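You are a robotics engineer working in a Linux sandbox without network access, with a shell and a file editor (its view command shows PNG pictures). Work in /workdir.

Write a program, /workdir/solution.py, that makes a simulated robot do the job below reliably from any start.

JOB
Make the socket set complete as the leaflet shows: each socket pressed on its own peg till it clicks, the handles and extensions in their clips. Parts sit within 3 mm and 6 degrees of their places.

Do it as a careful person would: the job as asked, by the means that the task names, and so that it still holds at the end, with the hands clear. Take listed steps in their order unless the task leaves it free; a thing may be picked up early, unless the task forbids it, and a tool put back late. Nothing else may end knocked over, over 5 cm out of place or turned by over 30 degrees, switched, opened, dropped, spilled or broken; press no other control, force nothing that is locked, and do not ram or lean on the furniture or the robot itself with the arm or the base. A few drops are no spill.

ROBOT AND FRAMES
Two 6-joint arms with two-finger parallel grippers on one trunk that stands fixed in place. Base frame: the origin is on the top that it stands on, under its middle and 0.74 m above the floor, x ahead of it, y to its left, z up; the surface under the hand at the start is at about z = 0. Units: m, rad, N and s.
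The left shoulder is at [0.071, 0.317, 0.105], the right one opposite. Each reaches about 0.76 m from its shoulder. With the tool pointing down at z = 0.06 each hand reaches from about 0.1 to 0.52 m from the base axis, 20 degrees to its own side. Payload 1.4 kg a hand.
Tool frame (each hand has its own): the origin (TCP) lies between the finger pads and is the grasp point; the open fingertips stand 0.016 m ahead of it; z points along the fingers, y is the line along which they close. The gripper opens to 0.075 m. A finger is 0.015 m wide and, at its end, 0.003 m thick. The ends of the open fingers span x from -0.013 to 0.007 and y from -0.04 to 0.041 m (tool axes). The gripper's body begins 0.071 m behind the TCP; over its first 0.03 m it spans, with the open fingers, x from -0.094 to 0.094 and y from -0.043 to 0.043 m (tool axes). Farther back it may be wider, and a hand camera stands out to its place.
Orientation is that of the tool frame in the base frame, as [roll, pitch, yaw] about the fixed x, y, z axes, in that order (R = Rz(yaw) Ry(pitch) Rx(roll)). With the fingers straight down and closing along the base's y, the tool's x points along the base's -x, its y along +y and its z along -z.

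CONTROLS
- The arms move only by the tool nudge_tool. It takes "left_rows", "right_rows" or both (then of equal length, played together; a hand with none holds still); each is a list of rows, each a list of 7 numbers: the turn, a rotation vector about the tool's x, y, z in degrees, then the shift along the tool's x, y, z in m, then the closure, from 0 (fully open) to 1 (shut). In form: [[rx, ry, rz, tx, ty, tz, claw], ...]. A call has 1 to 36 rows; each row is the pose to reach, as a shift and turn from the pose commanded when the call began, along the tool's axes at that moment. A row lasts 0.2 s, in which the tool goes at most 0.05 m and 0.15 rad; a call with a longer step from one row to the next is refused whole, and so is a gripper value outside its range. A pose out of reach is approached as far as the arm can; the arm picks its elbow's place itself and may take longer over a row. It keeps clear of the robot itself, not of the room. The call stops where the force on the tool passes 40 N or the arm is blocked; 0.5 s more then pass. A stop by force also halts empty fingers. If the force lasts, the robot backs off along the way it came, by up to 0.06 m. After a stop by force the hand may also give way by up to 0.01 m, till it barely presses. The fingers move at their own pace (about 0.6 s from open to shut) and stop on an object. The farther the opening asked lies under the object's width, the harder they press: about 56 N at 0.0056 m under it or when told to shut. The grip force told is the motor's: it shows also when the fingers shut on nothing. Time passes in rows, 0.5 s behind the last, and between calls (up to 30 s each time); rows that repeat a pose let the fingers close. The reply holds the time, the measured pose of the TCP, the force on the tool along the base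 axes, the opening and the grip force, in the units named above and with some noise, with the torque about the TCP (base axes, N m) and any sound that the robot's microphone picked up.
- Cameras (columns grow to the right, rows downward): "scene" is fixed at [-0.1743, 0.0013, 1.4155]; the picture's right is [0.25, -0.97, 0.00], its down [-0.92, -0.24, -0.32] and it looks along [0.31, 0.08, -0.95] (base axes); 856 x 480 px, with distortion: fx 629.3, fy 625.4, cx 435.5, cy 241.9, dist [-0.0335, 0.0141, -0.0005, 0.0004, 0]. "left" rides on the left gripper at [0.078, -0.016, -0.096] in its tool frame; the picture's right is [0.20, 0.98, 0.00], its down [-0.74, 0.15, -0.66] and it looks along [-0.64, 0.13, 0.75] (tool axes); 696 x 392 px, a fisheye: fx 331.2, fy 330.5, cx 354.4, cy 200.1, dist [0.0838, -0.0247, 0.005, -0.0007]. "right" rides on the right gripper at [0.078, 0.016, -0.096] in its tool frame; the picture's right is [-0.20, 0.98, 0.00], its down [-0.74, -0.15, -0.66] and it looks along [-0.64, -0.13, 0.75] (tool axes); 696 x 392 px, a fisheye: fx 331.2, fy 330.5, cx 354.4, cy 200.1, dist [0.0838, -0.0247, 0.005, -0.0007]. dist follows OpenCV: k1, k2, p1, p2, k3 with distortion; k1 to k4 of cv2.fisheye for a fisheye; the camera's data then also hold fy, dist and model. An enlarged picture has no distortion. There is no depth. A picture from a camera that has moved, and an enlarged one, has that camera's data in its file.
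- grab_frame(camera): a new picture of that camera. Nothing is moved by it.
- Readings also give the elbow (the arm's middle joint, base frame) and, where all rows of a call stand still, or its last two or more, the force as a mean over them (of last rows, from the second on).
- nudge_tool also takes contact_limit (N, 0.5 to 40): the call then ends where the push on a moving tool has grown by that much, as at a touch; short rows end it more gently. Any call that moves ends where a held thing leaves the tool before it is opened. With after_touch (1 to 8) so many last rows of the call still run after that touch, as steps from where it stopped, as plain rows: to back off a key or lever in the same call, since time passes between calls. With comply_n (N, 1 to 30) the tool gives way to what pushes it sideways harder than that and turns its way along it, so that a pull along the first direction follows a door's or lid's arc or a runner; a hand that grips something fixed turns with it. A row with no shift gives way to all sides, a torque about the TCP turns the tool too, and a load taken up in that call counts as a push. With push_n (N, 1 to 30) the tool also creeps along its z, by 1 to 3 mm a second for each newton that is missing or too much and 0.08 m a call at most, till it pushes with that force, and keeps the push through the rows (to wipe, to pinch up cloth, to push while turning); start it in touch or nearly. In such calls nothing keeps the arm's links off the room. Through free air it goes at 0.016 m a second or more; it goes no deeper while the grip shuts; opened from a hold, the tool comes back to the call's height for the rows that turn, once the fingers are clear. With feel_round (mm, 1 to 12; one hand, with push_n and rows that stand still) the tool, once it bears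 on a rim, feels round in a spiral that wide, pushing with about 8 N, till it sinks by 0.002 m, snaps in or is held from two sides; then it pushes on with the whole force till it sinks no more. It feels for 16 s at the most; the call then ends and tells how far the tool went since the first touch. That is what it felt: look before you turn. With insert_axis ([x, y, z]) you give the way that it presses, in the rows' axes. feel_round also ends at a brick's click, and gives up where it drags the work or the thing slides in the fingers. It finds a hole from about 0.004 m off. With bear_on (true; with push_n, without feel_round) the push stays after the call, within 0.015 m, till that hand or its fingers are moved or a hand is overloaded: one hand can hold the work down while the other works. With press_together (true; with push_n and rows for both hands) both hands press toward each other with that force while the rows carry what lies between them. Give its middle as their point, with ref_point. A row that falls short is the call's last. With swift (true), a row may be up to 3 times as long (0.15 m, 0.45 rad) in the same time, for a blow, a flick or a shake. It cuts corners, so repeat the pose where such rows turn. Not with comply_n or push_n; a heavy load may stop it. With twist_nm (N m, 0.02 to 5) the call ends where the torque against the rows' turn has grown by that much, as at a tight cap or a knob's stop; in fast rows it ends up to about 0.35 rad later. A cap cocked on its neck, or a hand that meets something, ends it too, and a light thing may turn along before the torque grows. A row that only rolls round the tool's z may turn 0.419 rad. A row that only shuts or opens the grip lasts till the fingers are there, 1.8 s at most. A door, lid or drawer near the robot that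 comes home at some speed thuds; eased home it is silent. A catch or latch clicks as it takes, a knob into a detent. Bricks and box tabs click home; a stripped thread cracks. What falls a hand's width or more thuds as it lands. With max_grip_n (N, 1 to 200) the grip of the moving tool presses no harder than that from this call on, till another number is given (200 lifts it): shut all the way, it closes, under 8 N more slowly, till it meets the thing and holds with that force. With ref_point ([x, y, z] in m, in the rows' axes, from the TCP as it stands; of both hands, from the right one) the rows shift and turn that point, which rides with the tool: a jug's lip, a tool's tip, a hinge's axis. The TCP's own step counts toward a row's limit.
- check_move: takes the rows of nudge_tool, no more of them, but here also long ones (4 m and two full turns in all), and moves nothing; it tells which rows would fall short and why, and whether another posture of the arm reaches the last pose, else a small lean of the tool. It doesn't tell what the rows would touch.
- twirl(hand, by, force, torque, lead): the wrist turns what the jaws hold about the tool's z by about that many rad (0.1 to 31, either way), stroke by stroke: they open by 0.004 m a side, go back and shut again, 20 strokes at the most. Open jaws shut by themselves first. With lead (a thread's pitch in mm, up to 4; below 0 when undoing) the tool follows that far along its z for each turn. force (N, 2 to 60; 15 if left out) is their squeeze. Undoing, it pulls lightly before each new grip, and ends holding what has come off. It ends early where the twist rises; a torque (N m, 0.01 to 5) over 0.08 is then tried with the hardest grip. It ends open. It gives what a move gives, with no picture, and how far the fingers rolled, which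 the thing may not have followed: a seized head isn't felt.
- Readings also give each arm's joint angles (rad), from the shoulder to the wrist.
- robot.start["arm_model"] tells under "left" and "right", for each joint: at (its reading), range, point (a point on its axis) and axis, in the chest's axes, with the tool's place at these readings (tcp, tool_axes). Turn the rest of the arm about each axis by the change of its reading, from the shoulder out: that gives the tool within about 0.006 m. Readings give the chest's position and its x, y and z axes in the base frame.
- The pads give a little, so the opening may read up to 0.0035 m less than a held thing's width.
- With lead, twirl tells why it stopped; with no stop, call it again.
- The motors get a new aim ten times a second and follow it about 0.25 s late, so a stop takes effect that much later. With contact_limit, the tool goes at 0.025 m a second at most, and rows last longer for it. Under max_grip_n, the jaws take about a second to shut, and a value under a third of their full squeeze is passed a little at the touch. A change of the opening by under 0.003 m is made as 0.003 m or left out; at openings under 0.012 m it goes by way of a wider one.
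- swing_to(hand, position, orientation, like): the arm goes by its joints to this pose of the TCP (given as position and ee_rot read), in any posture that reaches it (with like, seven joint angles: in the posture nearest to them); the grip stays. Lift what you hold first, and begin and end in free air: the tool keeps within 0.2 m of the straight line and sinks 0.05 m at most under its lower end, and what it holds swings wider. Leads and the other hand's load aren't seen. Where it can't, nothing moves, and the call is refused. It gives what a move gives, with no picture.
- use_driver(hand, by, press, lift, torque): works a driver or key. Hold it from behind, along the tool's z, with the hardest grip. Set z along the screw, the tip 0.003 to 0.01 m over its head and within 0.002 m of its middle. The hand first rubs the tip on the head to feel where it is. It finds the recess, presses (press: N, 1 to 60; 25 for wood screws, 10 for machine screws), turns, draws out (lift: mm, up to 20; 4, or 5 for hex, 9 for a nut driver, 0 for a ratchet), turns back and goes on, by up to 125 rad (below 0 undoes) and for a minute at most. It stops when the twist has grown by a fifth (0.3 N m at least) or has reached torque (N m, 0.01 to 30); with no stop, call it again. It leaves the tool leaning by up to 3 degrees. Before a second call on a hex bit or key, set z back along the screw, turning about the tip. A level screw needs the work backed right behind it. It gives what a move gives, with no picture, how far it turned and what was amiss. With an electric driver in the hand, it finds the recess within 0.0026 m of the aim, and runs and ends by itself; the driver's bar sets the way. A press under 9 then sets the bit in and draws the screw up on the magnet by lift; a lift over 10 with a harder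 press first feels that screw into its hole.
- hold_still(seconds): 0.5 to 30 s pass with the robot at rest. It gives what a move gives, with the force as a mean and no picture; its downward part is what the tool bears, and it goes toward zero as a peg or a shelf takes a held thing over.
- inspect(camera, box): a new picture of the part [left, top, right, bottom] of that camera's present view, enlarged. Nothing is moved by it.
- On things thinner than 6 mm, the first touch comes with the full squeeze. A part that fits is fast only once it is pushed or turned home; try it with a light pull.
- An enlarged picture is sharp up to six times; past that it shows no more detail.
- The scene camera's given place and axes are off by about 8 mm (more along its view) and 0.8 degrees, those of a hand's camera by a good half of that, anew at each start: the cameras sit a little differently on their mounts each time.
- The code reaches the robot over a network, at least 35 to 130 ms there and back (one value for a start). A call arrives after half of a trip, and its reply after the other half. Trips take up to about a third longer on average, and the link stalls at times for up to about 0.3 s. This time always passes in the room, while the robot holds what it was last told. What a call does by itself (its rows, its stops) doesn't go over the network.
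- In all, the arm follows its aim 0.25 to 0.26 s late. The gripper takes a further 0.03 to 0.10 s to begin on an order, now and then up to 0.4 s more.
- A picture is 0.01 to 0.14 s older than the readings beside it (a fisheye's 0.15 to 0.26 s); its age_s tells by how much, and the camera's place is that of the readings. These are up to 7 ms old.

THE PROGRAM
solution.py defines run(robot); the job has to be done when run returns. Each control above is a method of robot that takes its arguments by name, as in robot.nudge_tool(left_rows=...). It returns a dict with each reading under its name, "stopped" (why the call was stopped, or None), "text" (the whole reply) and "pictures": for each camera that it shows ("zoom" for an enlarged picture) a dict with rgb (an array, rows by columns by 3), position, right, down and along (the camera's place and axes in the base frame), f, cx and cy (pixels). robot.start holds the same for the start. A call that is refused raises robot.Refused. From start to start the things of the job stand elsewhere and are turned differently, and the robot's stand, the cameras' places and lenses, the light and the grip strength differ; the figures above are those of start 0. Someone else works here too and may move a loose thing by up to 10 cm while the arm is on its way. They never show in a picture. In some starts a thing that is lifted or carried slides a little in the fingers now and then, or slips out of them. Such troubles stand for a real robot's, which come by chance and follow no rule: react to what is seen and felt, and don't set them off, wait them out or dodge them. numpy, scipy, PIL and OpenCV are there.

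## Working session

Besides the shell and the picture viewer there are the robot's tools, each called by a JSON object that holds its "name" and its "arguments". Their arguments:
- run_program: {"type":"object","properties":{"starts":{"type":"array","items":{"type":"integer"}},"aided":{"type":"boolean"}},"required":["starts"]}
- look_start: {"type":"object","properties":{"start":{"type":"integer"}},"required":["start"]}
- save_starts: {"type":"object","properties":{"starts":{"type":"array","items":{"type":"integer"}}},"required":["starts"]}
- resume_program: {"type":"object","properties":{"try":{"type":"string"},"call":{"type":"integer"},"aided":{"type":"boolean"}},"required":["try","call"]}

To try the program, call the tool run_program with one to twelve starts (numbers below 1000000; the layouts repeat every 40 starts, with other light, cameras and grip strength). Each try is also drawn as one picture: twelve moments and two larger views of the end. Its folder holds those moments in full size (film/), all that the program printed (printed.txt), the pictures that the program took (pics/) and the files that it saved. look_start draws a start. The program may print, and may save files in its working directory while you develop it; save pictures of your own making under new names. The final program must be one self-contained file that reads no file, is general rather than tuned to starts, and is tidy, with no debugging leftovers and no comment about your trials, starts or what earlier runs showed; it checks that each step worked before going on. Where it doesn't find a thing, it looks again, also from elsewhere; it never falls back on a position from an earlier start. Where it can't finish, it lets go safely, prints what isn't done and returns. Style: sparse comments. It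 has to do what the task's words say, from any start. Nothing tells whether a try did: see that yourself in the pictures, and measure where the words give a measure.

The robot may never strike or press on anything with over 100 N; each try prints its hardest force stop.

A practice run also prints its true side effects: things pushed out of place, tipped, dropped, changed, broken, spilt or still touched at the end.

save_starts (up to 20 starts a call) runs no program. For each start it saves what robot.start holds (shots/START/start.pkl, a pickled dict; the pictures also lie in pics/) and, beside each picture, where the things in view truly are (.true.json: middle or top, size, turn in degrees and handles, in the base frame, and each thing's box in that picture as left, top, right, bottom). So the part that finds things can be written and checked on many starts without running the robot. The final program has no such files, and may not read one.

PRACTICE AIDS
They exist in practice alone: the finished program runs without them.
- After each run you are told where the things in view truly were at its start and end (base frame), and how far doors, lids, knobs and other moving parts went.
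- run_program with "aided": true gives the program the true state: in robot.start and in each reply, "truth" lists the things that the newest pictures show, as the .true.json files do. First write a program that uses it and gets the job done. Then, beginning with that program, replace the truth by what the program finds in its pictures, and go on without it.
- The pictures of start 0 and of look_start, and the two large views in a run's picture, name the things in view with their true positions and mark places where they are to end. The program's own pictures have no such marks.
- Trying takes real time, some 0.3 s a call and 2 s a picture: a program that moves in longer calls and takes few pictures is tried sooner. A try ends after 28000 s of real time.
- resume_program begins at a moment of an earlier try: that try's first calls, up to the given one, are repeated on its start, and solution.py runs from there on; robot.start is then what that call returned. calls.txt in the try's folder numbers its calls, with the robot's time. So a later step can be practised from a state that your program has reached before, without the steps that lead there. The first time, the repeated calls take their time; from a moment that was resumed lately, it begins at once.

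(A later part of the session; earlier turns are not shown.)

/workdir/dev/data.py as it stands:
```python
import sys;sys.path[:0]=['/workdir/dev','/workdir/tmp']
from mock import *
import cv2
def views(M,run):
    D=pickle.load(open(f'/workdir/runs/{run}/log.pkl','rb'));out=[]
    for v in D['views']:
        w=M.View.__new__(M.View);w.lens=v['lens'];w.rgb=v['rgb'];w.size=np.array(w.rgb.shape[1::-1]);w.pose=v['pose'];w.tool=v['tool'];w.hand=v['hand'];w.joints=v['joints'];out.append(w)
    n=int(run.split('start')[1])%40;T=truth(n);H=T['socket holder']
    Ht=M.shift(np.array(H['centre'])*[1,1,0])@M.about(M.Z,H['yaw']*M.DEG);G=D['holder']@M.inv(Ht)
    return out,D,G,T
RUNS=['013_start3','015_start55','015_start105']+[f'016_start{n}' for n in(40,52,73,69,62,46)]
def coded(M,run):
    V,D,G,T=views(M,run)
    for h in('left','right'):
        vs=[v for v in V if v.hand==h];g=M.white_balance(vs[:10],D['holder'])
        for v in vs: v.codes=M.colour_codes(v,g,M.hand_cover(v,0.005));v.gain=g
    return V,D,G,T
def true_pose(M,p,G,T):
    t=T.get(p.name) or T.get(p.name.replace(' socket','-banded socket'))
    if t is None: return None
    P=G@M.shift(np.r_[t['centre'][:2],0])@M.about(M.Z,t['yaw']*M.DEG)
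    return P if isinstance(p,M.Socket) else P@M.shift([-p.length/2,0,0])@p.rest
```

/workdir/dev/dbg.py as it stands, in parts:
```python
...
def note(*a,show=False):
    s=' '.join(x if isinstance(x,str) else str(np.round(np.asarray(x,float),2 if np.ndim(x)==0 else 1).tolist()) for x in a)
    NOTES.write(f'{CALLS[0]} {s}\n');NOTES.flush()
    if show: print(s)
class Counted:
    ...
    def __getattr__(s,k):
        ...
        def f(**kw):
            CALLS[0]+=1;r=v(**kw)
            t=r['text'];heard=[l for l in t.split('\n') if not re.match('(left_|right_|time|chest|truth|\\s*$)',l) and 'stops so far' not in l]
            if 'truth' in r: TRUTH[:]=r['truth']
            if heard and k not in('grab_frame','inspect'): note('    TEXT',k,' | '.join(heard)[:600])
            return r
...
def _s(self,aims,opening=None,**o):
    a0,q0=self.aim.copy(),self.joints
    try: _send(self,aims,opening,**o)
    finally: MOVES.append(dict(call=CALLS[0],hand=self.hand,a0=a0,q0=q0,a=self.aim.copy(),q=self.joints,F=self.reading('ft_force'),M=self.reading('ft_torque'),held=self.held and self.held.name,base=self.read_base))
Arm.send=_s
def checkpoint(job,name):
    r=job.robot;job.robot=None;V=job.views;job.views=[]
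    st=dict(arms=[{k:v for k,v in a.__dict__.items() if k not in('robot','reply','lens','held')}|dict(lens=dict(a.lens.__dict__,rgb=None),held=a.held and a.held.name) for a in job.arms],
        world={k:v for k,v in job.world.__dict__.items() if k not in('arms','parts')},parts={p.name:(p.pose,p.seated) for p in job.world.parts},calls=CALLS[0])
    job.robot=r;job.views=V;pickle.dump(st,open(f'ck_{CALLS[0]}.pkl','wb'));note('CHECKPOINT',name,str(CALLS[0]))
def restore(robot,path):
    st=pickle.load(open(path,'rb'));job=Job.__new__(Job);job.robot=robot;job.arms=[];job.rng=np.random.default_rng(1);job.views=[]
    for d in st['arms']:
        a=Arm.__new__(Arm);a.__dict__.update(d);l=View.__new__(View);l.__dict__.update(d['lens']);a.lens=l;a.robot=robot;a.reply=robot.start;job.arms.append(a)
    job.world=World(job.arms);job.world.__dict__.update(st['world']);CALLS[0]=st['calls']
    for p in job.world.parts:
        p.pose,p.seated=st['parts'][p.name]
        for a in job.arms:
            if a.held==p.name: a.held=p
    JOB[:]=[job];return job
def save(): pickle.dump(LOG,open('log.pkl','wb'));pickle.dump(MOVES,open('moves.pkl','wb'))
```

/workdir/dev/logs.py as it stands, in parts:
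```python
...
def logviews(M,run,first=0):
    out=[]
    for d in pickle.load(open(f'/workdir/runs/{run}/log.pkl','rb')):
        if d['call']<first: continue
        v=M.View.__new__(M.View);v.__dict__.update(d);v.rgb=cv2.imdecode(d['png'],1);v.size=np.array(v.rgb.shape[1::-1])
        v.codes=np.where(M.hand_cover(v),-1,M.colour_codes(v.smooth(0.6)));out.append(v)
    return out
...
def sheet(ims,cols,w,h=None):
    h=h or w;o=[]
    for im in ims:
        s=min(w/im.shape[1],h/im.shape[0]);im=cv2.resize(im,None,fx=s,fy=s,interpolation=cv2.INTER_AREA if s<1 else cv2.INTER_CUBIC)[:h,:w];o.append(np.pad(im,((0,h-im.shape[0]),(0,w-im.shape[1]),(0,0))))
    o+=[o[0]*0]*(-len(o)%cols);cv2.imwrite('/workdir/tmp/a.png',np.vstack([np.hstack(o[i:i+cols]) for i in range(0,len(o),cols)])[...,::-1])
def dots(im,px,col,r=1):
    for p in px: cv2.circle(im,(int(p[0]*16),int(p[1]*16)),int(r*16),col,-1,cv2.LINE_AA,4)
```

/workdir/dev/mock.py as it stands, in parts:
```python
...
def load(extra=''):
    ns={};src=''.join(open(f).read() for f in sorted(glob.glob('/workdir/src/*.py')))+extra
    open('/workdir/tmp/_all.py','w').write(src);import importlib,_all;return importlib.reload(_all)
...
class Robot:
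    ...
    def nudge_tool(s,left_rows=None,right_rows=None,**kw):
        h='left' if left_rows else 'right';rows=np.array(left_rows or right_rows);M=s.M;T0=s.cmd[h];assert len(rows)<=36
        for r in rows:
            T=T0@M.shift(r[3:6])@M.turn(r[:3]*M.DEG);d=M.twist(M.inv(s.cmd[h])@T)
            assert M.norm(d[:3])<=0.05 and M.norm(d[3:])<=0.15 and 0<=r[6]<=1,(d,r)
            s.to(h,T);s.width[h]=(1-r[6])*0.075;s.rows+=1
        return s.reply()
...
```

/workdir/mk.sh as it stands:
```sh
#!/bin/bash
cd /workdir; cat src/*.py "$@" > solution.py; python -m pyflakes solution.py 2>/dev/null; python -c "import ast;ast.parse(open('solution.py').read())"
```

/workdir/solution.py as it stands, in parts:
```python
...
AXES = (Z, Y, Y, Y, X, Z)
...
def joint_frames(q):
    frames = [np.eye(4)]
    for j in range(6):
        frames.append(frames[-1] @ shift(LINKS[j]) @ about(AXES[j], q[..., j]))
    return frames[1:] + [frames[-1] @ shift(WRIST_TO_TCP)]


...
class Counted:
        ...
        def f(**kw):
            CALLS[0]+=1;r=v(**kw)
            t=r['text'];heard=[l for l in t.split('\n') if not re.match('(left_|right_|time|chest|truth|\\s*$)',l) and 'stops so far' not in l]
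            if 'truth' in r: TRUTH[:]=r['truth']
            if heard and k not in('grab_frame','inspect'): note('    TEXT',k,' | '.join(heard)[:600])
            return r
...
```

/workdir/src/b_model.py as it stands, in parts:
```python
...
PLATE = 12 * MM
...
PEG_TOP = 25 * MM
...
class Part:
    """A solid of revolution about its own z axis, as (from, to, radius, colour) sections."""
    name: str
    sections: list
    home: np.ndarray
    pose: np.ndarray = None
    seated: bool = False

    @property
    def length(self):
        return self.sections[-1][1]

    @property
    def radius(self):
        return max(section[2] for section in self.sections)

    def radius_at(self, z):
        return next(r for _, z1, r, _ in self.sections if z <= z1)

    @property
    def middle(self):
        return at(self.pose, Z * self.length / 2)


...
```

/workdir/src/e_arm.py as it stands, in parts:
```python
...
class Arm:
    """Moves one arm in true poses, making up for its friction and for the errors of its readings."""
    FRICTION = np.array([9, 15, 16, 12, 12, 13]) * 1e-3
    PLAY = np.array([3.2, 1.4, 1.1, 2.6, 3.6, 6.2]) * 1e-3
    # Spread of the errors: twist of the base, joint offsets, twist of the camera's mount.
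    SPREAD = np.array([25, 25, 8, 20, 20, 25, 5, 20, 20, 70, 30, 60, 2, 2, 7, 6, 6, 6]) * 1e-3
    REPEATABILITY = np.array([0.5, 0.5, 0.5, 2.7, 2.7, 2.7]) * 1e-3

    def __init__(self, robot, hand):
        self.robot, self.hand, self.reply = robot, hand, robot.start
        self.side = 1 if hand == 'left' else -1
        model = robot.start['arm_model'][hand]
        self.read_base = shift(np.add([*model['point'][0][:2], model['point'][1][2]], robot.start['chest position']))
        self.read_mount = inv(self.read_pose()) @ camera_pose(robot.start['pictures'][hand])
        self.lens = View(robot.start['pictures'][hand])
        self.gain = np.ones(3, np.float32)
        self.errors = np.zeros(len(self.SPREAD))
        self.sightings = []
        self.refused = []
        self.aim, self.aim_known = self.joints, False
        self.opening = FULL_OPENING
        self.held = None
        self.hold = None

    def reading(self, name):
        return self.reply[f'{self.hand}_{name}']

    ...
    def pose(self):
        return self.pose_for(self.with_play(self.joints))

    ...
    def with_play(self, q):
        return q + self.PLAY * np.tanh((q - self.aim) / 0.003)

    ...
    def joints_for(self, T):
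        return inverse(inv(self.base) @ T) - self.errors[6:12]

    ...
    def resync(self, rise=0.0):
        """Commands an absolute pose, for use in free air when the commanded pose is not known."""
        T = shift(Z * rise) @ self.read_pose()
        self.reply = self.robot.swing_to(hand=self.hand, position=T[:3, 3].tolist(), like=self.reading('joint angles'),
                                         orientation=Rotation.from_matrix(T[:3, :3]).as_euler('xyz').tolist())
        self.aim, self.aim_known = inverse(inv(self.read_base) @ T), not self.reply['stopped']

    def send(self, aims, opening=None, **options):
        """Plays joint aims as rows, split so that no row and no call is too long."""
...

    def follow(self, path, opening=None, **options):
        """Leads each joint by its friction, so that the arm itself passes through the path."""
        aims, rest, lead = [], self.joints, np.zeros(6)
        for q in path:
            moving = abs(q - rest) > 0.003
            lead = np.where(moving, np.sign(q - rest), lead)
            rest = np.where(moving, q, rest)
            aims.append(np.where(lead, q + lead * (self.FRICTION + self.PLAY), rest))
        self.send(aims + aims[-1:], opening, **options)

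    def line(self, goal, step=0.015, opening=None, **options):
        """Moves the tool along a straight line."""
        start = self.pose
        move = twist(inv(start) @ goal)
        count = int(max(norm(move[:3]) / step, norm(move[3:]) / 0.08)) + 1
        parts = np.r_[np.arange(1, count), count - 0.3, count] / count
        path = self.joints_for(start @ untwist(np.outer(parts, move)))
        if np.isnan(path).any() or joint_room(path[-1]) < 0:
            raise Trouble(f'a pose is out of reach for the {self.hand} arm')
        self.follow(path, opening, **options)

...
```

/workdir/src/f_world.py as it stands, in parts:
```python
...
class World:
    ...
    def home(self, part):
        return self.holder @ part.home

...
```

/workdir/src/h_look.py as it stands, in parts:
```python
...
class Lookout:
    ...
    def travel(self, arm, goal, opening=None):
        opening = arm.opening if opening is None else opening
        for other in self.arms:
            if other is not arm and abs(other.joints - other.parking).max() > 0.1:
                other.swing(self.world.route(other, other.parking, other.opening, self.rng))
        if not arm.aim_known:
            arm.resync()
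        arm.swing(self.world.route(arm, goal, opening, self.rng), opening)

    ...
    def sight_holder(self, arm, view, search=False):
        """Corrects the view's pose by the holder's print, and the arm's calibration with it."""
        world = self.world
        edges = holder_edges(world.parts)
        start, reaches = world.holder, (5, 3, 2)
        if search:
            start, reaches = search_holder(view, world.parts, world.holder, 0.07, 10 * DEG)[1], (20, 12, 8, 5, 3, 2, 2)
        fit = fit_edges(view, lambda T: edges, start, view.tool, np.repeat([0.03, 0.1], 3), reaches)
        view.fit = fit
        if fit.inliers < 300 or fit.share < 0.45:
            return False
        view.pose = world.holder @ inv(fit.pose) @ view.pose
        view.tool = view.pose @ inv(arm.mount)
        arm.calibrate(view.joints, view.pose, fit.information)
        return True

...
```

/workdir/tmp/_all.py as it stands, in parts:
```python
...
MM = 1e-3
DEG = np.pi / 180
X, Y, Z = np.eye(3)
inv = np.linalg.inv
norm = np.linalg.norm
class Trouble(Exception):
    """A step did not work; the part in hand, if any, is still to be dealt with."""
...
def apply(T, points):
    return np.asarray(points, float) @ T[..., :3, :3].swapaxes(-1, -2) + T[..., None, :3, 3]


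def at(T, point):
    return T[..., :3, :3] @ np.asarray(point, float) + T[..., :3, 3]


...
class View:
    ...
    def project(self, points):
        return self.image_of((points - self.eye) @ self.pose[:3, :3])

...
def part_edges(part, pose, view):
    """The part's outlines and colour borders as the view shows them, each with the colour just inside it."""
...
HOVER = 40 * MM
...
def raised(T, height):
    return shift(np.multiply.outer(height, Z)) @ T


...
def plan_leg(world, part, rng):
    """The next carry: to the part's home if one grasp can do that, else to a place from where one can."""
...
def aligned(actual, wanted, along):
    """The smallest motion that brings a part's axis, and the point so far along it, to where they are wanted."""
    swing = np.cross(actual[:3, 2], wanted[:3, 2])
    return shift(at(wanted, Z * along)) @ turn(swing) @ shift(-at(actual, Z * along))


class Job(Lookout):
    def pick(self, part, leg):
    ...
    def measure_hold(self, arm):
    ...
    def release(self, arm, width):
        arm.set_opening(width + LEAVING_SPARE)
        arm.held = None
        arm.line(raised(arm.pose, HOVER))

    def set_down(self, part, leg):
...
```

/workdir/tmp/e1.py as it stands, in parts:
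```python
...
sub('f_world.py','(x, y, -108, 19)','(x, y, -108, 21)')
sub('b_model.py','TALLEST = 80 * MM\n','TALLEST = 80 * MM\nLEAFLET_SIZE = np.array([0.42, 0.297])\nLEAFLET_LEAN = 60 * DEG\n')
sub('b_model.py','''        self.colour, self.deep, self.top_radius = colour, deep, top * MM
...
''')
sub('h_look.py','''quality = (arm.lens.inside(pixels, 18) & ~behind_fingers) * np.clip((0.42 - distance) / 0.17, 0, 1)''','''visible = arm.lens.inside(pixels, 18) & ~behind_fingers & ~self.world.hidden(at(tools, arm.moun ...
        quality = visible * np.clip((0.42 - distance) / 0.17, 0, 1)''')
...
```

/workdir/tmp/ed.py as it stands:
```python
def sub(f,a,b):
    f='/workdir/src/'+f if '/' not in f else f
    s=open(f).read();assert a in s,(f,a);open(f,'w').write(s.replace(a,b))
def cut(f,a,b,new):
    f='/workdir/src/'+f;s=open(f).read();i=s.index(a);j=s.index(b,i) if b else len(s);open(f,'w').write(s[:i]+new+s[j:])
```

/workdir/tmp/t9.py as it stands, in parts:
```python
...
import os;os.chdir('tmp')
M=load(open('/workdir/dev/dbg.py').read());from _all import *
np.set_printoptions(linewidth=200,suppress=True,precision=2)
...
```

```bash
cd /workdir && cat runs/023_start73/notes.txt | cut -c1-700 | head -40; cat > tmp/s1.py <<'E'
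import sys,pickle;sys.path.insert(0,'.')
from solution import *
np.set_printoptions(linewidth=200,suppress=True,precision=1)
M=pickle.load(open(sys.argv[1]+'/moves.pkl','rb'))
def jac(q):
    fr=joint_frames(q);p=fr[-1][:3,3];ax=np.array([fr[j][:3,:3]@AXES[j] for j in range(6)])
    return np.r_[np.cross(ax,p-np.array([f[:3,3] for f in fr[:6]])).T,ax.T]
tau=np.array([jac(m['q']).T@np.r_[m['F'],m['M']] for m in M]);d=np.array([m['a']-m['q'] for m in M])
for j in range(6):
    k=np.polyfit(d[:,j],tau[:,j],1);print(j,np.round(k,2).tolist(),np.std(tau[:,j]-np.polyval(k,d[:,j])).round(3))
for m in M[:60]: print(m['call'],m['hand'][0],(m['held'] or '')[:8].ljust(8),(m['q']-m['q0'])*1e3,(m['a']-m['q'])*1e3,np.array(m['F']))
E
cd /workdir/tmp && cp ../solution.py . && python s1.py ../runs/023_start73; rm solution.py
```

```text
149     TEXT nudge_tool left joints allow a turn about the tool's z of: [2.094, -1.92]
150     TEXT nudge_tool left joints allow a turn about the tool's z of: [2.094, -2.094]
151 pick orange socket left 0.84 [0.6, -3.1, 0.0]
152     TEXT nudge_tool left joints allow a turn about the tool's z of: [2.094, -2.094]
153     TEXT nudge_tool left joints allow a turn about the tool's z of: [2.094, -2.094]
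153   width -1.8 [-0.9, -0.2, 0.9]
154     TEXT nudge_tool left joints allow a turn about the tool's z of: [2.094, -2.094]
155     TEXT nudge_tool left joints allow a turn about the tool's z of: [2.094, -2.094]
156     TEXT nudge_tool left joints allow a turn about the tool's z of: [2.094, -2.094]
157     TEXT nudge_tool left joints allow a turn about the tool's z of: [2.094, -2.094]
158     TEXT nudge_tool left joints allow a turn about the tool's z of: [2.094, -2.094]
159     TEXT nudge_tool left joints allow a turn about the tool's z of: [1.92, -2.094]
160     TEXT nudge_tool left joints allow a turn about the tool's z of: [2.094, -2.094]
161     TEXT nudge_tool left joints allow a turn about the tool's z of: [2.094, -2.094]
162     TEXT nudge_tool left joints allow a turn about the tool's z of: [1.92, -2.094]
163     TEXT nudge_tool left joints allow a turn about the tool's z of: [1.92, -2.269]
164     TEXT nudge_tool left joints allow a turn about the tool's z of: [2.094, -2.094]
165     TEXT nudge_tool left joints allow a turn about the tool's z of: [2.094, -2.094]
166     TEXT nudge_tool left joints allow a turn about the tool's z of: [2.094, -2.094]
167     TEXT nudge_tool left joints allow a turn about the tool's z of: [1.92, -2.094]
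168     TEXT nudge_tool left joints allow a turn about the tool's z of: [1.92, -2.094]
169     TEXT nudge_tool left joints allow a turn about the tool's z of: [2.094, -2.094]
170     TEXT nudge_tool left joints allow a turn about the tool's z of: [2.094, -2.094]
171   hold 77.0 0.71 [0.2, 2.3, -0.2] [1.7, 0.7, 1.1]
172     TEXT nudge_tool left joints allow a turn about the tool's z of: [2.094, -2.094]
173     TEXT nudge_tool left joints allow a turn about the tool's z of: [2.094, -2.094]
174     TEXT nudge_tool left joints allow a turn about the tool's z of: [2.094, -2.094]
175 [{'name': 'socket holder', 'centre': [0.267, 0.081, 0.018], 'size': [0.37, 0.224, 0.035], 'yaw': -85.0, 'tilt': 0, 'foot_top_z': [0.0, 0.035]}, {'name': 'ratchet handle', 'centre': [0.305, 0.546, 0.017], 'size': [0.23, 0.036, 0.036], 'yaw': 2.0, 'tilt': 1, 'foot_top_z': [-0.004, 0.037]}]
176     TEXT nudge_tool left joints allow a turn about the tool's z of: [1.047, -1.222]
177     TEXT nudge_tool right joints allow a turn about the tool's z of: [3.316, -1.222]
178 pick grey socket right 0.72 [3.1, 0.0, 0.0]
179     TEXT nudge_tool right joints allow a turn about the tool's z of: [3.142, -1.222]
180     TEXT nudge_tool right joints allow a turn about the tool's z of: [3.142, -1.222]
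180   width -1.0 [-2.7, 0.3, -1.0]
181     TEXT nudge_tool right joints allow a turn about the tool's z of: [3.316, -1.222]
182     TEXT nudge_tool right joints allow a turn about the tool's z of: [3.316, -1.047]
183     TEXT nudge_tool right joints allow a turn about the tool's z of: [3.142, -1.222]
184     TEXT nudge_tool right joints allow a turn about the tool's z of: [3.142, -1.222]
185     TEXT nudge_tool right joints allow a turn about the tool's z of: [3.316, -1.047]
186     TEXT nudge_tool right joints allow a turn about the tool's z of: [3.316, -1.047]
0 [-33.94, 0.04] 0.253
1 [-18.47, 0.5] 1.154
2 [-91.89, -0.34] 0.941
3 [10.23, -0.01] 1.254
4 [-3.0, 0.05] 0.205
5 [-6.13, 0.01] 0.102
150 l          [-1472.8   173.9  -216.   -609.1  -234.6  1069.5] [ -2.7  17.6 -15.4 -15.3  -9.   11.4] [-1.1  7.9 -1.4]
152 l          [  13.1   39.3  108.  -144.1   10.7  -18.7] [  8.7  20.6  10.4 -13.1  11.6  -8.2] [-1.2 -0.4  2.1]
153 l          [ 1.5 -0.3  2.2 -3.8  1.8 -0.4] [ 7.1 20.9  8.3 -9.3  9.8 -7.8] [ 0.3 -2.4  5.4]
154 l orange s [ -7.8 -11.2 -94.7 165.1  -6.   14.4] [ -7.4 -36.7 -41.2  -0.2 -13.1  11. ] [ 0.5  0.4 -7.1]
155 l orange s [  9.2   3.  -76.  123.8  11.4 -13.3] [  6.3 -31.2 -40.5   4.6   7.9 -12. ] [ 0.2  1.  -6.5]
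156 l orange s [ -8.2  -3.4 -11.6  -2.4  -6.3  29.6] [ -7.9 -39.  -28.5 -27.4 -13.2   9.6] [ 1.9 -0.7 -5.5]
157 l orange s [ 23.8 -21.9  71.  -45.  -36.1 -20.6] [  2.9 -44.1  17.  -39.9 -13.6  -8.4] [ 1.5 -9.3 -0.5]
158 l orange s [-81.7  -4.1  -6.6 -10.1 -17.9 -67.8] [ -5.1   4.1 -30.9 -30.2 -10.4  -9.3] [ 0.7  6.  -4.4]
159 l orange s [ 93.7 -12.6  19.2   4.4 104.8 104.8] [  5.4 -38.1   1.8 -22.4  16.6  14.2] [ 0.7 -8.4 -1.1]
160 l orange s [-32.8  24.2 -35.1  -0.3 -74.8 -33.4] [ -7.3  10.4 -36.7   0.3 -18.4 -12.7] [ 0.2 10.3 -4.9]
161 l orange s [-24.9  20.9 -54.3  65.   40.2 -18.4] [ -2.2   6.6 -31.4  -0.6   7.9  -8.2] [-1.4  9.5 -5.6]
162 l orange s [ 32.5 -29.5  45.9 -46.2  32.5  67.1] [  4.4 -40.4   2.5 -29.5  10.4  10.4] [  0.7 -10.2   0.2]
163 l orange s [ 15.3  36.9 -79.3 104.6 -55.2  26.1] [  6.4  14.5 -42.8   7.9 -12.8  13.5] [-2.   9.7 -5.5]
164 l orange s [ -0.6 -42.7  86.  -76.3 -22.7 -50.6] [  0.6 -32.2  -4.6 -22.3 -14.1  -9.4] [ 2.1 -8.3 -0.4]
165 l orange s [-46.2 -11.7  24.9 -40.1  43.8 -72.4] [ -2.5 -40.4   6.3 -34.   12.6  -8.2] [ 2. -8. -1.]
166 l orange s [  15.5   84.9 -196.7  141.   -40.9   28.4] [  3.9   7.1 -30.3   0.6 -12.5  11.3] [-1.8 10.  -5.1]
167 l orange s [ 17.7 -68.  153.1 -80.  -40.3  41.4] [  7.9 -36.8   5.  -32.2 -14.   17.6] [ 1.1 -8.8 -1.9]
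168 l orange s [-21.1  24.8 -85.1  29.6  33.    2.9] [ -2.5   9.2 -31.4  -4.8   7.3  16.6] [-1.   9.1 -5.2]
169 l orange s [ 17.5 -65.9 157.2 -78.3  18.4 -73.3] [  8.5 -36.9   6.7 -28.9  11.2  -6.1] [ 0.3 -8.9 -1.1]
170 l orange s [-16.1  47.9 -18.5 -80.7  14.   52.5] [ -3.    6.8 -24.9 -41.5  11.9  13.1] [-0.1  8.8 -4.8]
172 l orange s [   9.2  -14.8  164.8 -208.5  -11.1    1.1] [  8.7  -6.6  13.2 -46.4 -11.9  17.7] [-0.9 -6.   2.4]
173 l orange s [  0.2   1.3  -0.7 -27.1  -3.6   4.1] [  8.5  -7.8  13.9 -19.4  -8.3  13.6] [ 0.  -3.8  1.4]
174 l          [  -7.6  -18.4 -126.1  161.9   10.3  -18.8] [ -7.6 -29.9  -7.1   3.5   8.9  -6.4] [ 0.5  0.5 -3.9]
176 l          [1439.3 -708.6  414.1  794.1   18.1   42.7] [  3.  -11.    8.6  15.9   8.6   5.1] [ 3.9 -2.   3. ]
177 r          [  -2.9  -28.3  300.1 -445.7 -257.2 -835.2] [  2.9  -5.7  10.  -10.4 -23.4  -4.3] [4.9 1.1 2.3]
179 r          [   5.4   53.3  133.8 -179.1   -1.3   25.8] [ 12.   18.5   7.3  -7.4 -21.9   9.2] [ 0.4 -1.8  3.1]
180 r          [ 0.1  2.1 -0.6 -0.6 -3.5 -0.2] [ 12.   16.3   8.   -6.7 -18.4   9.4] [-2.  -2.8  5. ]
181 r grey soc [ -23.   -42.4 -128.3  175.9   16.9  -27.9] [  6.7  -8.5 -29.   13.7   2.1   1.5] [-0.1  0.6 -4. ]
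182 r grey soc [ -23.   -11.  -104.6  118.9   -1.6  -20.7] [  6.9 -10.5 -26.2  14.6   1.6  -2. ] [ 0.   1.8 -4.2]
183 r grey soc [ 34.3 -74.   31.7  -7.6  26.6 102. ] [ 21.6 -15.1  12.1 -15.2   4.3  20.5] [ 3.2 -2.6  2.5]
184 r grey soc [ 33.2  97.8 -31.6   0.6 -17.6 -23.3] [ 13.5  10.8 -21.8  -0.6 -24.6  -5.1] [-4.9 -1.3 -3.6]
185 r grey soc [-96.2  40.2  -1.    5.8 -21.2 -94. ] [ -1.2  12.8 -23.5  12.6 -26.7  -5.9] [-3.9  3.2 -5.2]
186 r grey soc [-46.5 -43.  -47.6  60.9 -36.1 -49.4] [  5.   -9.  -21.1  14.6 -23.8  -2.2] [ 1.8  1.5 -4.7]
187 r grey soc [ 102.9 -106.5  117.9  -56.9   62.7  105.5] [ 17.6  -2.2   5.8 -14.9   4.   16.7] [ 3.8 -2.2  3.2]
188 r grey soc [ -31.2  120.4 -132.4   32.4   32.1   10.2] [  4.2  16.5 -29.   18.1   0.4  13.9] [-4.1  0.7 -3.2]
189 r grey soc [ 32.4  24.4  27.7 -25.8 -66.  -66. ] [ 14.4  12.8   5.3  -7.8 -25.3  -6.2] [-0.4 -1.4  2.7]
190 r grey soc [ -46.6 -102.5   77.    -5.   -19.    19.2] [ -4.9  -6.2  10.7 -12.7 -27.8   9.2] [3.8 0.6 2.1]
191 r grey soc [123.2  68.9 -52.5 -25.6 124.  140.4] [ 13.9  14.6 -27.7 -10.6   0.5  12.7] [-4.9 -1.3 -4.2]
192 r grey soc [ -29.4 -105.9   46.8   45.3  -41.6  -54.6] [ -5.3 -10.3  11.6  14.3 -29.4 -16.1] [4.  3.  1.8]
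193 r grey soc [-106.2  103.6   18.5  -98.   -62.5  -86.3] [  2.4   5.5  11.3  -9.6 -25.6  -4.8] [0.3 1.2 1.6]
194 r grey soc [ 52.6 -29.2 -26.9  62.5  27.8 -44.9] [ 10.   -8.8 -24.8  12.9  -4.1  -7.2] [ 0.1 -1.4 -4.7]
195 r grey soc [-44.2  87.1 -47.   32.4 -39.3  13.7] [  1.7  16.1 -25.4  12.5 -24.7   9.2] [-4.9  1.9 -4.5]
196 r grey soc [  33.3 -101.3  -26.7   50.9   44.9  -19.3] [ 16.5  -8.  -26.5  10.4   0.4  -3.8] [ 0.3 -1.7 -4.8]
197 r grey soc [  30.5   29.4  149.9 -185.2  -21.1   90.8] [ 14.9  15.7   6.1 -12.2 -27.6  13.1] [-0.6 -2.2  1.6]
199 r grey soc [ -74.7  -28.1  182.3 -179.7  -53.4  -58.9] [  2.1   0.4   8.9 -34.8 -33.3  -8.5] [1.8 0.2 6.2]
200 r grey soc [ 0.5  0.9 -1.2  2.6 -0.4 -0.2] [  1.6  -0.5  10.1 -37.4 -32.9  -8.3] [0. 0. 0.]
201 r          [  -3.6  -41.9 -141.5  177.8   18.5   18.7] [  3.6  -5.1 -18.9  12.8   0.5   5.7] [-0.6 -0.3 -2.7]
203 r          [  71.2   84.1 -333.7  437.3  310.4  877.7] [ 10.4  10.  -14.5  10.2  -2.4  12.1] [-3.9 -2.2 -3.3]
204 l          [ 109.5  241.9  -14.5 -339.1   28.4  107.7] [  6.3  12.7 -23.   -7.4  11.3   9.5] [-5.2 -1.7 -2.7]
206 l          [  -1.7   25.6  135.7 -155.9  -11.1  -11.5] [  1.7   9.3  15.2 -13.1  -7.9 -12.4] [-0.6 -0.9  2.4]
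207 l          [ 1.4 -0.6  0.7 -1.5  4.1 -1.6] [  0.2   9.9  14.4 -11.7 -12.  -10.8] [ 1.  -1.8  4.6]
208 l deep red [   3.4  -24.8 -129.2  167.    11.9   22.5] [ -3.4 -15.4 -28.4  12.    7.6   4.6] [-0.9 -1.  -6.4]
209 l deep red [  13.7    1.3 -108.   119.2  -10.2  -12.1] [  2.4  -1.3 -25.2  12.   -8.8 -11.5] [-5.  -0.8 -5.1]
210 l deep red [  16.2   85.3 -110.8   57.3   11.9   48.5] [  3.    9.5 -24.7  12.8  10.5   7.3] [-5.3 -3.2 -6.3]
211 l deep red [ -11.8 -115.6  184.6 -152.7   39.1  -37.9] [ -8.2 -20.1  11.8 -18.8  12.9 -14.4] [5.1 2.  0.9]
212 l deep red [-54.4  14.1 -74.8 106.7 -58.5 -31.6] [ -8.1   8.9 -24.1   7.7 -11.4 -10.9] [-5.1  0.3 -6. ]
213 l deep red [ 97.5 -42.7  42.3 -52.   23.5  44.3] [  2.4 -20.6  12.  -17.6   8.5   8.9] [ 4.5 -0.9  0.6]
214 l deep red [-30.5  71.2 -44.6   5.7  49.5 -13.5] [ -8.4   6.1 -15.7  -5.7  16.1 -10.7] [-5.6  0.3 -5.3]
215 l deep red [-20.8 -74.   75.3 -29.  -69.7  39.2] [ -9.3 -16.2  11.7 -18.3 -14.3   6.9] [4.2 1.4 0.9]
216 l deep red [-56.7  73.8 -86.4  55.9 -35.  -55.5] [ -7.9   7.  -20.1   5.3 -13.7  -9.8] [-5.3  0.5 -6.1]
```

```bash
cd /workdir && python - <<'E'
import sys;sys.path.insert(0,'tmp')
from ed import *
sub('dev/dbg.py',"and 'stops so far' not in l]","and 'stops so far' not in l and 'joints allow' not in l]")
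sub('dev/dbg.py',"held=self.held and self.held.name,base=self.read_base))","held=self.held and self.held.name,hold=self.hold,base=self.read_base,edges=self.edges.copy(),sag=self.sag(self.joints)))")
sub('dev/dbg.py',"a.lens=l;","a.lens=l;a.__dict__.setdefault('edges',np.array([-Arm.FRICTION,Arm.FRICTION]));")
sub('e_arm.py',"""    PLAY = np""","""    STIFFNESS = np.array([60, 60, 45, 14, 14, 14])
    PLAY = np""")
sub('e_arm.py',"""        self.aim, self.aim_known = self.joints, False
        self.opening = FULL""","""        self.aim, self.aim_known = self.joints, False
        self.edges = np.array([-self.FRICTION, self.FRICTION])
        self.opening = FULL""")
cut('e_arm.py',"    def follow(self","    def line(self",'''    def yielding(self, q, point, force):
        """How far the joints give way to a force on a point of the tool."""
        frames = joint_frames(q)
        point = at(frames[-1], point)
        torques = [frame[:3, :3] @ axis @ np.cross(point - frame[:3, 3], force) for frame, axis in zip(frames, AXES)]
        return np.array(torques) / self.STIFFNESS

    def sag(self, q):
        if self.held is None:
            return np.zeros(6)
        return self.yielding(q, at(self.hold, Z * self.held.balance), -Z * self.held.weight)

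    def follow(self, path, opening=None, learn=True, **options):
        """Leads each joint by its friction and its load, so that the arm itself passes through the path."""
        aims, rest, lead = [], self.with_play(self.joints), np.zeros(6)
        ahead = self.aim - rest + self.sag(rest)
        for q in path:
            moving = abs(q - rest) > 0.002
            lead = np.where(moving, np.sign(q - rest), lead)
            rest = np.where(moving, q, rest)
            ahead = np.where(lead, np.where(lead > 0, self.edges[1], self.edges[0]) + lead * self.PLAY, ahead)
            aims.append(rest + ahead - self.sag(q))
        self.send(aims + aims[-1:], opening, **options)
        if learn:
            lag = np.clip(rest + lead * self.PLAY - self.joints, -0.02, 0.02)
            self.edges += 0.5 * lag * np.array([lead < 0, lead > 0])

''')
sub('b_model.py',"""    def radius_at(self, z):""","""    @property
    def weights(self):
        return np.array([(z1 - z0) * np.pi * r * r * (1.5e4 if 'grip' in str(colour) else 5e4) for z0, z1, r, colour in self.sections])

    @property
    def weight(self):
        return self.weights.sum()

    @property
    def balance(self):
        return np.average([(z0 + z1) / 2 for z0, z1, *_ in self.sections], weights=self.weights)

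    def radius_at(self, z):""")
sub('h_look.py',"""other.opening, self.rng))
""","""other.opening, self.rng))
                other.aim_known = False
""")
sub('h_look.py',"fit.inliers < 300 or","fit.inliers < 150 or")
E
cat > dev/x1.py <<'E'
def home_in(arm,goal,point,tol,tries):
    for k in range(tries):
        arm.line(goal,step=0.005 if k else 0.015)
        miss=at(arm.pose,point)-at(goal,point);note('     in',miss/MM)
        if norm(miss[:2])<tol and abs(miss[2])<2*MM: break
def seat(job,part,leg,mode):
    arm=leg.arm;w=job.world;home=w.home(part)
    job.travel(arm,arm.joints_for(raised(leg.target,HOVER)))
    job.measure_hold(arm)
    sock=isinstance(part,Socket);gap=(PEG_TOP-PLATE+5*MM) if sock else 0.024
    along=0 if sock else part.length/2
    point=at(arm.hold,Z*along)
    wanted=raised(home,gap)
    home_in(arm,raised(aligned(arm.pose@arm.hold,wanted,along)@arm.pose,3*MM),point,2*MM,3)
    def look(tag):
        view=arm.look();ok=job.sight_holder(arm,view);a=view.tool@arm.hold
        note('  '+tag,ok,view.fit.inliers,(at(a,Z*along)-at(home,Z*along))/MM,np.arccos(min(1,a[:3,2]@home[:3,2]))/DEG,'off',(at(view.tool,point)-at(arm.pose,point))/MM,str([t['centre']+[t['tilt']] for t in TRUTH if abs(np.array(t['centre'][:2])-at(a,Z*along)[:2]).max()<0.025 and 'holder' not in t['name']]))
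        return a
    a=look('hover');goal=aligned(a,wanted,along)@arm.pose;fix=a@inv(arm.pose@arm.hold)
    home_in(arm,goal,point,0.9*MM,5)
    look('lined')
    def state(tag):
        a=fix@arm.pose@arm.hold;note('  '+tag,(at(a,Z*along)-at(home,Z*along))/MM,np.arccos(min(1,a[:3,2]@home[:3,2]))/DEG,arm.reading('ft_force'),arm.reading('gripper_width')/MM)
    if mode==0:
        arm.line(raised(goal,-gap),step=0.004,learn=False);state('down');aim=arm.aim
        for f in(8,16,26):
            arm.send([aim+arm.yielding(arm.joints,point,-Z*f)]*2);state(f'push{f}')
        arm.send([aim]*2);state('relax')
    else:
        arm.line(raised(goal,-7*MM),step=0.004,learn=False);state('down')
        down=(-Z@arm.pose[:3,:3]).tolist()
        kw=dict(feel_round=4) if mode==2 else {}
        arm.reply=job.robot.nudge_tool(**{arm.hand+'_rows':[[0,0,0,0,0,0,1]]*10},push_n=26,insert_axis=down,**kw);state('push')
        arm.resync();state('relax')
    job.measure_hold(arm);a=look('seen')
    if at(a,Z*along)[2]-at(home,Z*along)[2]>5*MM and sock:
        arm.line(raised(arm.pose,HOVER));return False
    part.pose,part.seated=home,True
    job.release(arm,leg.grasp.width);arm.look();note('   truth',str([t['centre']+[t['tilt']] for t in TRUTH if abs(np.array(t['centre'][:2])-part.middle[:2]).max()<0.025 and 'holder' not in t['name']]));return True
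def run(robot):
    t=time.time();n=[0];robot=Counted(robot)
    try:
        job=restore(robot,'/workdir/runs/022_start73/ck_113.pkl');w=job.world
        for k,part in enumerate(w.parts[:7]):
            while not part.seated:
                leg=plan_leg(w,part,job.rng)
                try:
                    if not job.pick(part,leg): continue
                except Trouble as e:
                    note(str(e),show=True);n[0]+=1
                    for a in job.arms: a.aim_known=False
                    if leg.arm.held or n[0]>4: raise
                    continue
                if leg.rest is not None: job.set_down(part,leg);continue
                note('  mode',k%3)
                for j in range(3):
                    if seat(job,part,leg,(k+j)%3 if k<16 else k%2): break
                else: raise Trouble('gave up')
            checkpoint(job,part.name)
    except Exception: print(traceback.format_exc()[-500:])
    save();print('real',time.time()-t)
E
./mk.sh dev/dbg.py dev/x1.py
```

```text
(no output)
```

{"name": "resume_program", "arguments": {"try": "022_start73", "call": 113, "aided": true}}

```text
start 73: the program ran to its end; ended at 1918 s after 812 calls; force stops 0; side effects: none; picture: runs/024_start73/film.png
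truly, at the start (base frame, m): socket holder middle [0.267, 0.081, 0.018], turned -85.0 degrees; ratchet handle middle [0.305, 0.546, 0.017], turned 2.0 degrees; short extension middle [0.426, -0.207, 0.01], turned -97.0 degrees; long extension middle [0.312, -0.335, 0.009], turned 0.0 degrees; spinner handle middle [0.483, 0.327, 0.013], turned -108.0 degrees; red-banded socket middle [0.154, 0.337, 0.021], turned -78.0 degrees; orange-banded socket middle [0.115, -0.16, 0.021], turned 26.0 degrees; yellow-banded socket middle [0.221, 0.313, 0.021], turned 80.0 degrees; green-banded socket middle [0.281, -0.234, 0.021], turned 95.0 degrees; teal-banded socket middle [0.453, 0.485, 0.019], turned -106.0 degrees; blue-banded socket middle [0.178, -0.164, 0.019], turned -95.0 degrees; purple-banded socket middle [0.24, 0.48, 0.019], turned -5.0 degrees; pink-banded socket middle [0.371, -0.164, 0.019], turned 126.0 degrees; brown-banded socket middle [0.309, 0.415, 0.019], turned -20.0 degrees; white-banded socket middle [0.181, -0.256, 0.019], turned -55.0 degrees; black-banded socket middle [0.196, 0.447, 0.019], turned 127.0 degrees
truly, at the end (base frame, m): socket holder middle [0.267, 0.081, 0.018], turned -85.0 degrees; ratchet handle middle [0.305, 0.546, 0.017], turned 2.0 degrees; short extension middle [0.426, -0.207, 0.01], turned -97.0 degrees; long extension middle [0.312, -0.335, 0.009], turned 0.0 degrees; spinner handle middle [0.483, 0.327, 0.013], turned -108.0 degrees; red-banded socket middle [0.154, 0.337, 0.021], turned -78.0 degrees; orange-banded socket middle [0.115, -0.16, 0.021], turned 26.0 degrees; yellow-banded socket middle [0.221, 0.313, 0.021], turned 80.0 degrees; green-banded socket middle [0.281, -0.234, 0.021], turned 95.0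 degrees; teal-banded socket middle [0.453, 0.485, 0.019], turned -106.0 degrees; blue-banded socket middle [0.178, -0.164, 0.019], turned -95.0 degrees; purple-banded socket middle [0.24, 0.48, 0.019], turned -5.0 degrees; pink-banded socket middle [0.371, -0.164, 0.019], turned 126.0 degrees; brown-banded socket middle [0.309, 0.415, 0.019], turned -20.0 degrees; white-banded socket middle [0.181, -0.256, 0.019], turned -55.0 degrees; black-banded socket middle [0.196, 0.447, 0.019], turned 127.0 degrees
the left arm stopped: stopped in row 15 (left hand): the arm was blocked (arm near the robot's body); the commanded pose is now the measured one
the left arm stopped: short of its aim
ne 1141, in options
    return {arm: approaches(world, arm, part, pose, grasps, spare) for arm in world.arms}
                 ~~~~~~~~~~^^^^^^^^^^^^^^^^^^^^^^^^^^^^^^^^^^^^^^^
  File "solution.py", line 1083, in approaches
    tools = (pose @ about(Z, spins))[None] @ inv(np.array([grasp.hold for grasp in grasps]))[:, None]
             ~~~~~^~~~~~~~~~~~~~~~~
ValueError: matmul: Input operand 0 does not have enough dimensions (has 0, gufunc core with signature (n?,k),(k,m?)->(n?,m?) requires 1)

real 742.5847609043121
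```

```bash
cd /workdir && cut -c1-260 runs/024_start73/notes.txt
```

```text
114     TEXT nudge_tool stopped in row 15 (left hand): the arm was blocked (arm near the robot's body); the commanded pose is now the measured one
114 the left arm stopped: stopped in row 15 (left hand): the arm was blocked (arm near the robot's body); the commanded pose is now the measured one
117 pick red socket left 0.18 [1.2, 1.3, 0.0]
129   identify red socket [7.2]
131 pick red socket left 0.13 [0.0, 0.6, 0.0]
144   identify red socket [7.4]
146 pick red socket left 0.22 [0.0, 0.0, 0.0]
158   identify red socket [6.9]
160 pick red socket left 0.13 [0.0, -0.6, 0.0]
173   identify red socket [7.0]
175 pick red socket left 0.2 [0.6, 1.3, 0.0]
188   identify red socket [8.0]
190 pick red socket left 0.17 [0.6, 1.8, 0.0]
202   identify red socket [7.9]
205 pick red socket left 0.15 [0.0, 1.3, 0.0]
217   identify red socket [7.9]
219 pick red socket left 0.2 [1.2, 0.0, 0.0]
231   identify red socket [6.7]
233 pick red socket left 0.18 [0.6, 0.7, 0.0]
246   identify red socket [8.1]
248 pick red socket left 0.21 [1.2, 1.3, 0.0]
260   identify red socket [7.1]
262 pick red socket left 0.18 [-0.6, 1.2, 0.0]
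274   identify red socket [8.4]
276 pick red socket left 0.13 [0.0, -1.3, 0.0]
289   identify red socket [7.7]
291 pick red socket left 0.19 [1.2, 0.6, 0.0]
303   identify red socket [7.0]
305 pick red socket left 0.22 [1.3, 1.8, 0.0]
317   identify red socket [6.9]
319 pick red socket left 0.2 [0.6, 0.0, 0.0]
331   identify red socket [7.6]
333 pick red socket left 0.15 [1.9, 0.6, 0.0]
345   identify red socket [6.7]
347 pick red socket left 0.2 [0.0, 1.3, 0.0]
357   identify red socket [7.9]
359 pick red socket left 0.22 [0.6, 1.3, 0.0]
370   identify red socket [7.1]
372 pick red socket left 0.16 [1.2, 0.0, 0.0]
384   identify red socket [7.8]
386 pick red socket left 0.17 [0.6, 0.0, 0.0]
398   identify red socket [8.0]
400 pick red socket left 0.16 [2.5, -1.8, 0.0]
412   identify red socket [7.1]
414 pick red socket left 0.16 [-1.8, 1.2, 0.0]
426   identify red socket [7.2]
428 pick red socket left 0.2 [1.2, -0.6, 0.0]
441   identify red socket [8.3]
444 pick red socket left 0.19 [-0.6, 1.2, 0.0]
456   identify red socket [7.4]
458 pick red socket left 0.19 [0.6, 2.5, 0.0]
470   identify red socket [6.8]
472 pick red socket left 0.19 [0.6, 0.0, 0.0]
484   identify red socket [7.7]
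487 pick red socket left 0.13 [0.0, 0.0, 0.0]
499   identify red socket [7.5]
501 pick red socket left 0.21 [2.5, 0.6, 0.0]
514   identify red socket [8.1]
516 pick red socket left 0.2 [1.2, 0.6, 0.0]
528   identify red socket [7.6]
530 pick red socket left 0.21 [0.5, 0.6, 0.0]
543   identify red socket [7.6]
545 pick red socket left 0.24 [0.6, -1.2, 0.0]
557   identify red socket [6.9]
559 pick red socket left 0.13 [1.8, -0.6, 0.0]
571   identify red socket [6.9]
574 pick red socket left 0.22 [1.3, -0.1, 0.0]
586   identify red socket [7.7]
588 pick red socket left 0.2 [0.6, 0.0, 0.0]
600   identify red socket [7.1]
602 pick red socket left 0.26 [2.5, 0.0, 0.0]
614   identify red socket [7.2]
616 pick red socket left 0.13 [-1.2, 0.6, 0.0]
628   identify red socket [7.2]
630 pick red socket left 0.14 [1.2, -0.7, 0.0]
643   identify red socket [7.9]
645 pick red socket left 0.15 [1.2, -0.6, 0.0]
659   identify red socket [7.5]
661 pick red socket left 0.18 [1.2, 0.6, 0.0]
673   identify red socket [6.7]
675 pick red socket left 0.21 [0.0, 1.9, 0.0]
687   identify red socket [7.9]
689 pick red socket left 0.15 [0.0, 0.0, 0.0]
702   identify red socket [7.5]
704 pick red socket left 0.16 [-1.2, 0.6, 0.0]
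716   identify red socket [7.4]
718 pick red socket left 0.14 [0.6, -1.3, 0.0]
731   identify red socket [7.7]
733 pick red socket left 0.14 [1.2, 1.2, 0.0]
745   identify red socket [6.9]
747 pick red socket left 0.21 [0.0, 0.0, 0.0]
760   identify red socket [7.3]
762 pick red socket left 0.2 [0.6, 0.0, 0.0]
774   identify red socket [6.7]
776 pick red socket left 0.2 [-1.9, -0.6, 0.0]
788   identify red socket [7.6]
790 pick red socket left 0.2 [1.2, 1.2, 0.0]
803   identify red socket [7.7]
805 pick red socket left 0.13 [1.2, -1.2, 0.0]
818   identify red socket [8.0]
820 pick red socket left 0.18 [1.2, -1.8, 0.0]
832   identify red socket [7.7]
834 pick red socket left 0.13 [1.3, 1.2, 0.0]
846   identify red socket [7.8]
848 pick red socket left 0.23 [1.2, 0.6, 0.0]
861   identify red socket [7.7]
863 pick red socket left 0.21 [0.0, 1.3, 0.0]
875   identify red socket [5.8]
877 pick red socket left 0.2 [0.1, 1.8, 0.0]
891   identify red socket [7.3]
893 pick red socket left 0.22 [0.6, 0.0, 0.0]
908   identify red socket [7.4]
910 pick red socket left 0.15 [0.0, 0.0, 0.0]
922   identify red socket [7.0]
924 pick red socket left 0.23 [-0.6, 0.6, 0.0]
925     TEXT nudge_tool left hand out of reach, approached as far as the arm can: row 2 (row 2: the arm would meet the robot's body; short by 0.002 m and 0.07 rad)
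925 the left arm stopped: short of its aim
```

```bash
cd /workdir && cat dev/logs.py tmp/m7.py; python tmp/m7.py runs/024_start73 131 1
```

```text
import sys;sys.path[:0]=['/workdir/dev']
from data import *
def logviews(M,run,first=0):
    out=[]
    for d in pickle.load(open(f'/workdir/runs/{run}/log.pkl','rb')):
        if d['call']<first: continue
        v=M.View.__new__(M.View);v.__dict__.update(d);v.rgb=cv2.imdecode(d['png'],1);v.size=np.array(v.rgb.shape[1::-1])
        v.codes=np.where(M.hand_cover(v),-1,M.colour_codes(v.smooth(0.6)));out.append(v)
    return out
def part(M,name): return next(p for p in M.make_parts() if p.name==name)
def sheet(ims,cols,w,h=None):
    h=h or w;o=[]
    for im in ims:
        s=min(w/im.shape[1],h/im.shape[0]);im=cv2.resize(im,None,fx=s,fy=s,interpolation=cv2.INTER_AREA if s<1 else cv2.INTER_CUBIC)[:h,:w];o.append(np.pad(im,((0,h-im.shape[0]),(0,w-im.shape[1]),(0,0))))
    o+=[o[0]*0]*(-len(o)%cols);cv2.imwrite('/workdir/tmp/a.png',np.vstack([np.hstack(o[i:i+cols]) for i in range(0,len(o),cols)])[...,::-1])
def dots(im,px,col,r=1):
    for p in px: cv2.circle(im,(int(p[0]*16),int(p[1]*16)),int(r*16),col,-1,cv2.LINE_AA,4)
import sys;sys.path[:0]=['/workdir/dev']
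from logs import *
M=load();from _all import *
V=logviews(M,sys.argv[1],int(sys.argv[2]));ims=[]
for v in V[:int(sys.argv[3])]:
    im=np.where((v.codes<0)[...,None],v.rgb//2+np.uint8([0,50,0]),v.rgb)
    if v.held:
        p=part(M,v.held);T=v.tool@v.hold;dots(im,v.project(apply(T,part_edges(p,T,v)[0])),(255,0,255),1.2)
    cv2.putText(im,str(v.call),(5,25),0,.8,(255,255,0),2);ims.append(im)
sheet(ims,2,696,480)Traceback (most recent call last):
  File "/workdir/tmp/m7.py", line 4, in <module>
    V=logviews(M,sys.argv[1],int(sys.argv[2]));ims=[]
  File "/workdir/dev/logs.py", line 5, in logviews
    for d in pickle.load(open(f'/workdir/runs/{run}/log.pkl','rb')):
                         ~~~~^^^^^^^^^^^^^^^^^^^^^^^^^^^^^^^^^^^^^
FileNotFoundError: [Errno 2] No such file or directory: '/workdir/runs/runs/024_start73/log.pkl'
```

View /workdir/tmp/a.png

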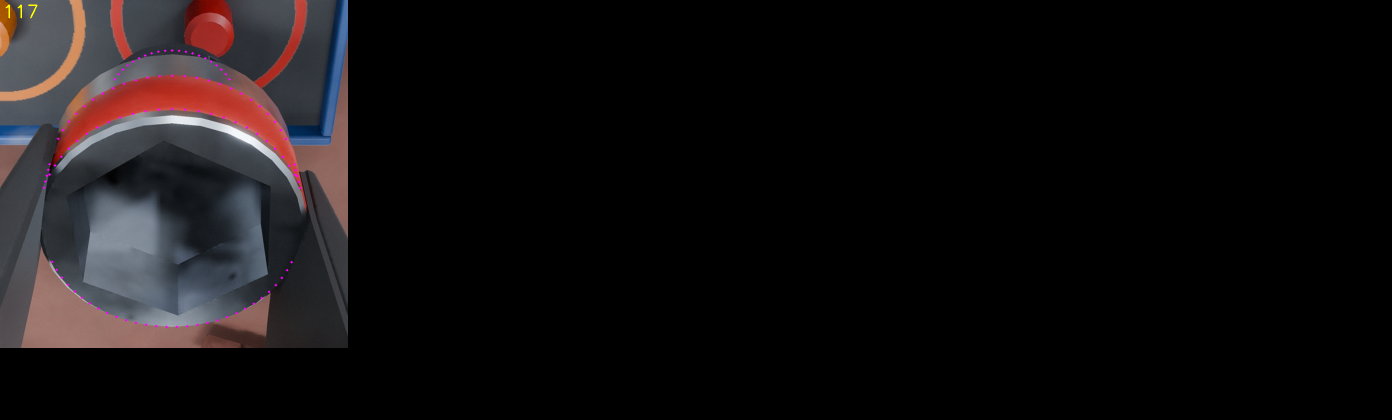

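```bash
cd /workdir && cat > tmp/m7.py <<'E'
import sys;sys.path[:0]=['/workdir/dev']
from logs import *
M=load();from _all import *
run=sys.argv[1];calls=[int(c) for c in sys.argv[2].split(',')];name=sys.argv[3] if len(sys.argv)>3 else None
ims=[]
for v in logviews(M,run,calls=calls):
    im=np.where((v.codes<0)[...,None],v.rgb//2+np.uint8([0,50,0]),v.rgb)
    if v.held:
        p=part(M,v.held);T=v.tool@v.hold;dots(im,v.project(apply(T,part_edges(p,T,v)[0])),(255,0,255),1)
    elif name:
        p=part(M,name);T=v.parts[name][0];dots(im,v.project(apply(T,part_edges(p,T,v)[0])),(255,0,255),.7)
    cv2.putText(im,str(v.call),(5,25),0,.8,(255,255,0),2);ims.append(im)
sheet(ims,min(2,len(ims)),696,400)
E
python - <<'E'
import sys;sys.path.insert(0,'tmp')
from ed import *
sub('dev/logs.py',"run,first=0):","run,first=0,calls=None):")
sub('dev/logs.py',"if d['call']<first: continue","if d['call']<first or (calls and d['call'] not in calls): continue")
E
python tmp/m7.py 024_start73 131,146 'red socket'
```

```text
(no output)
```

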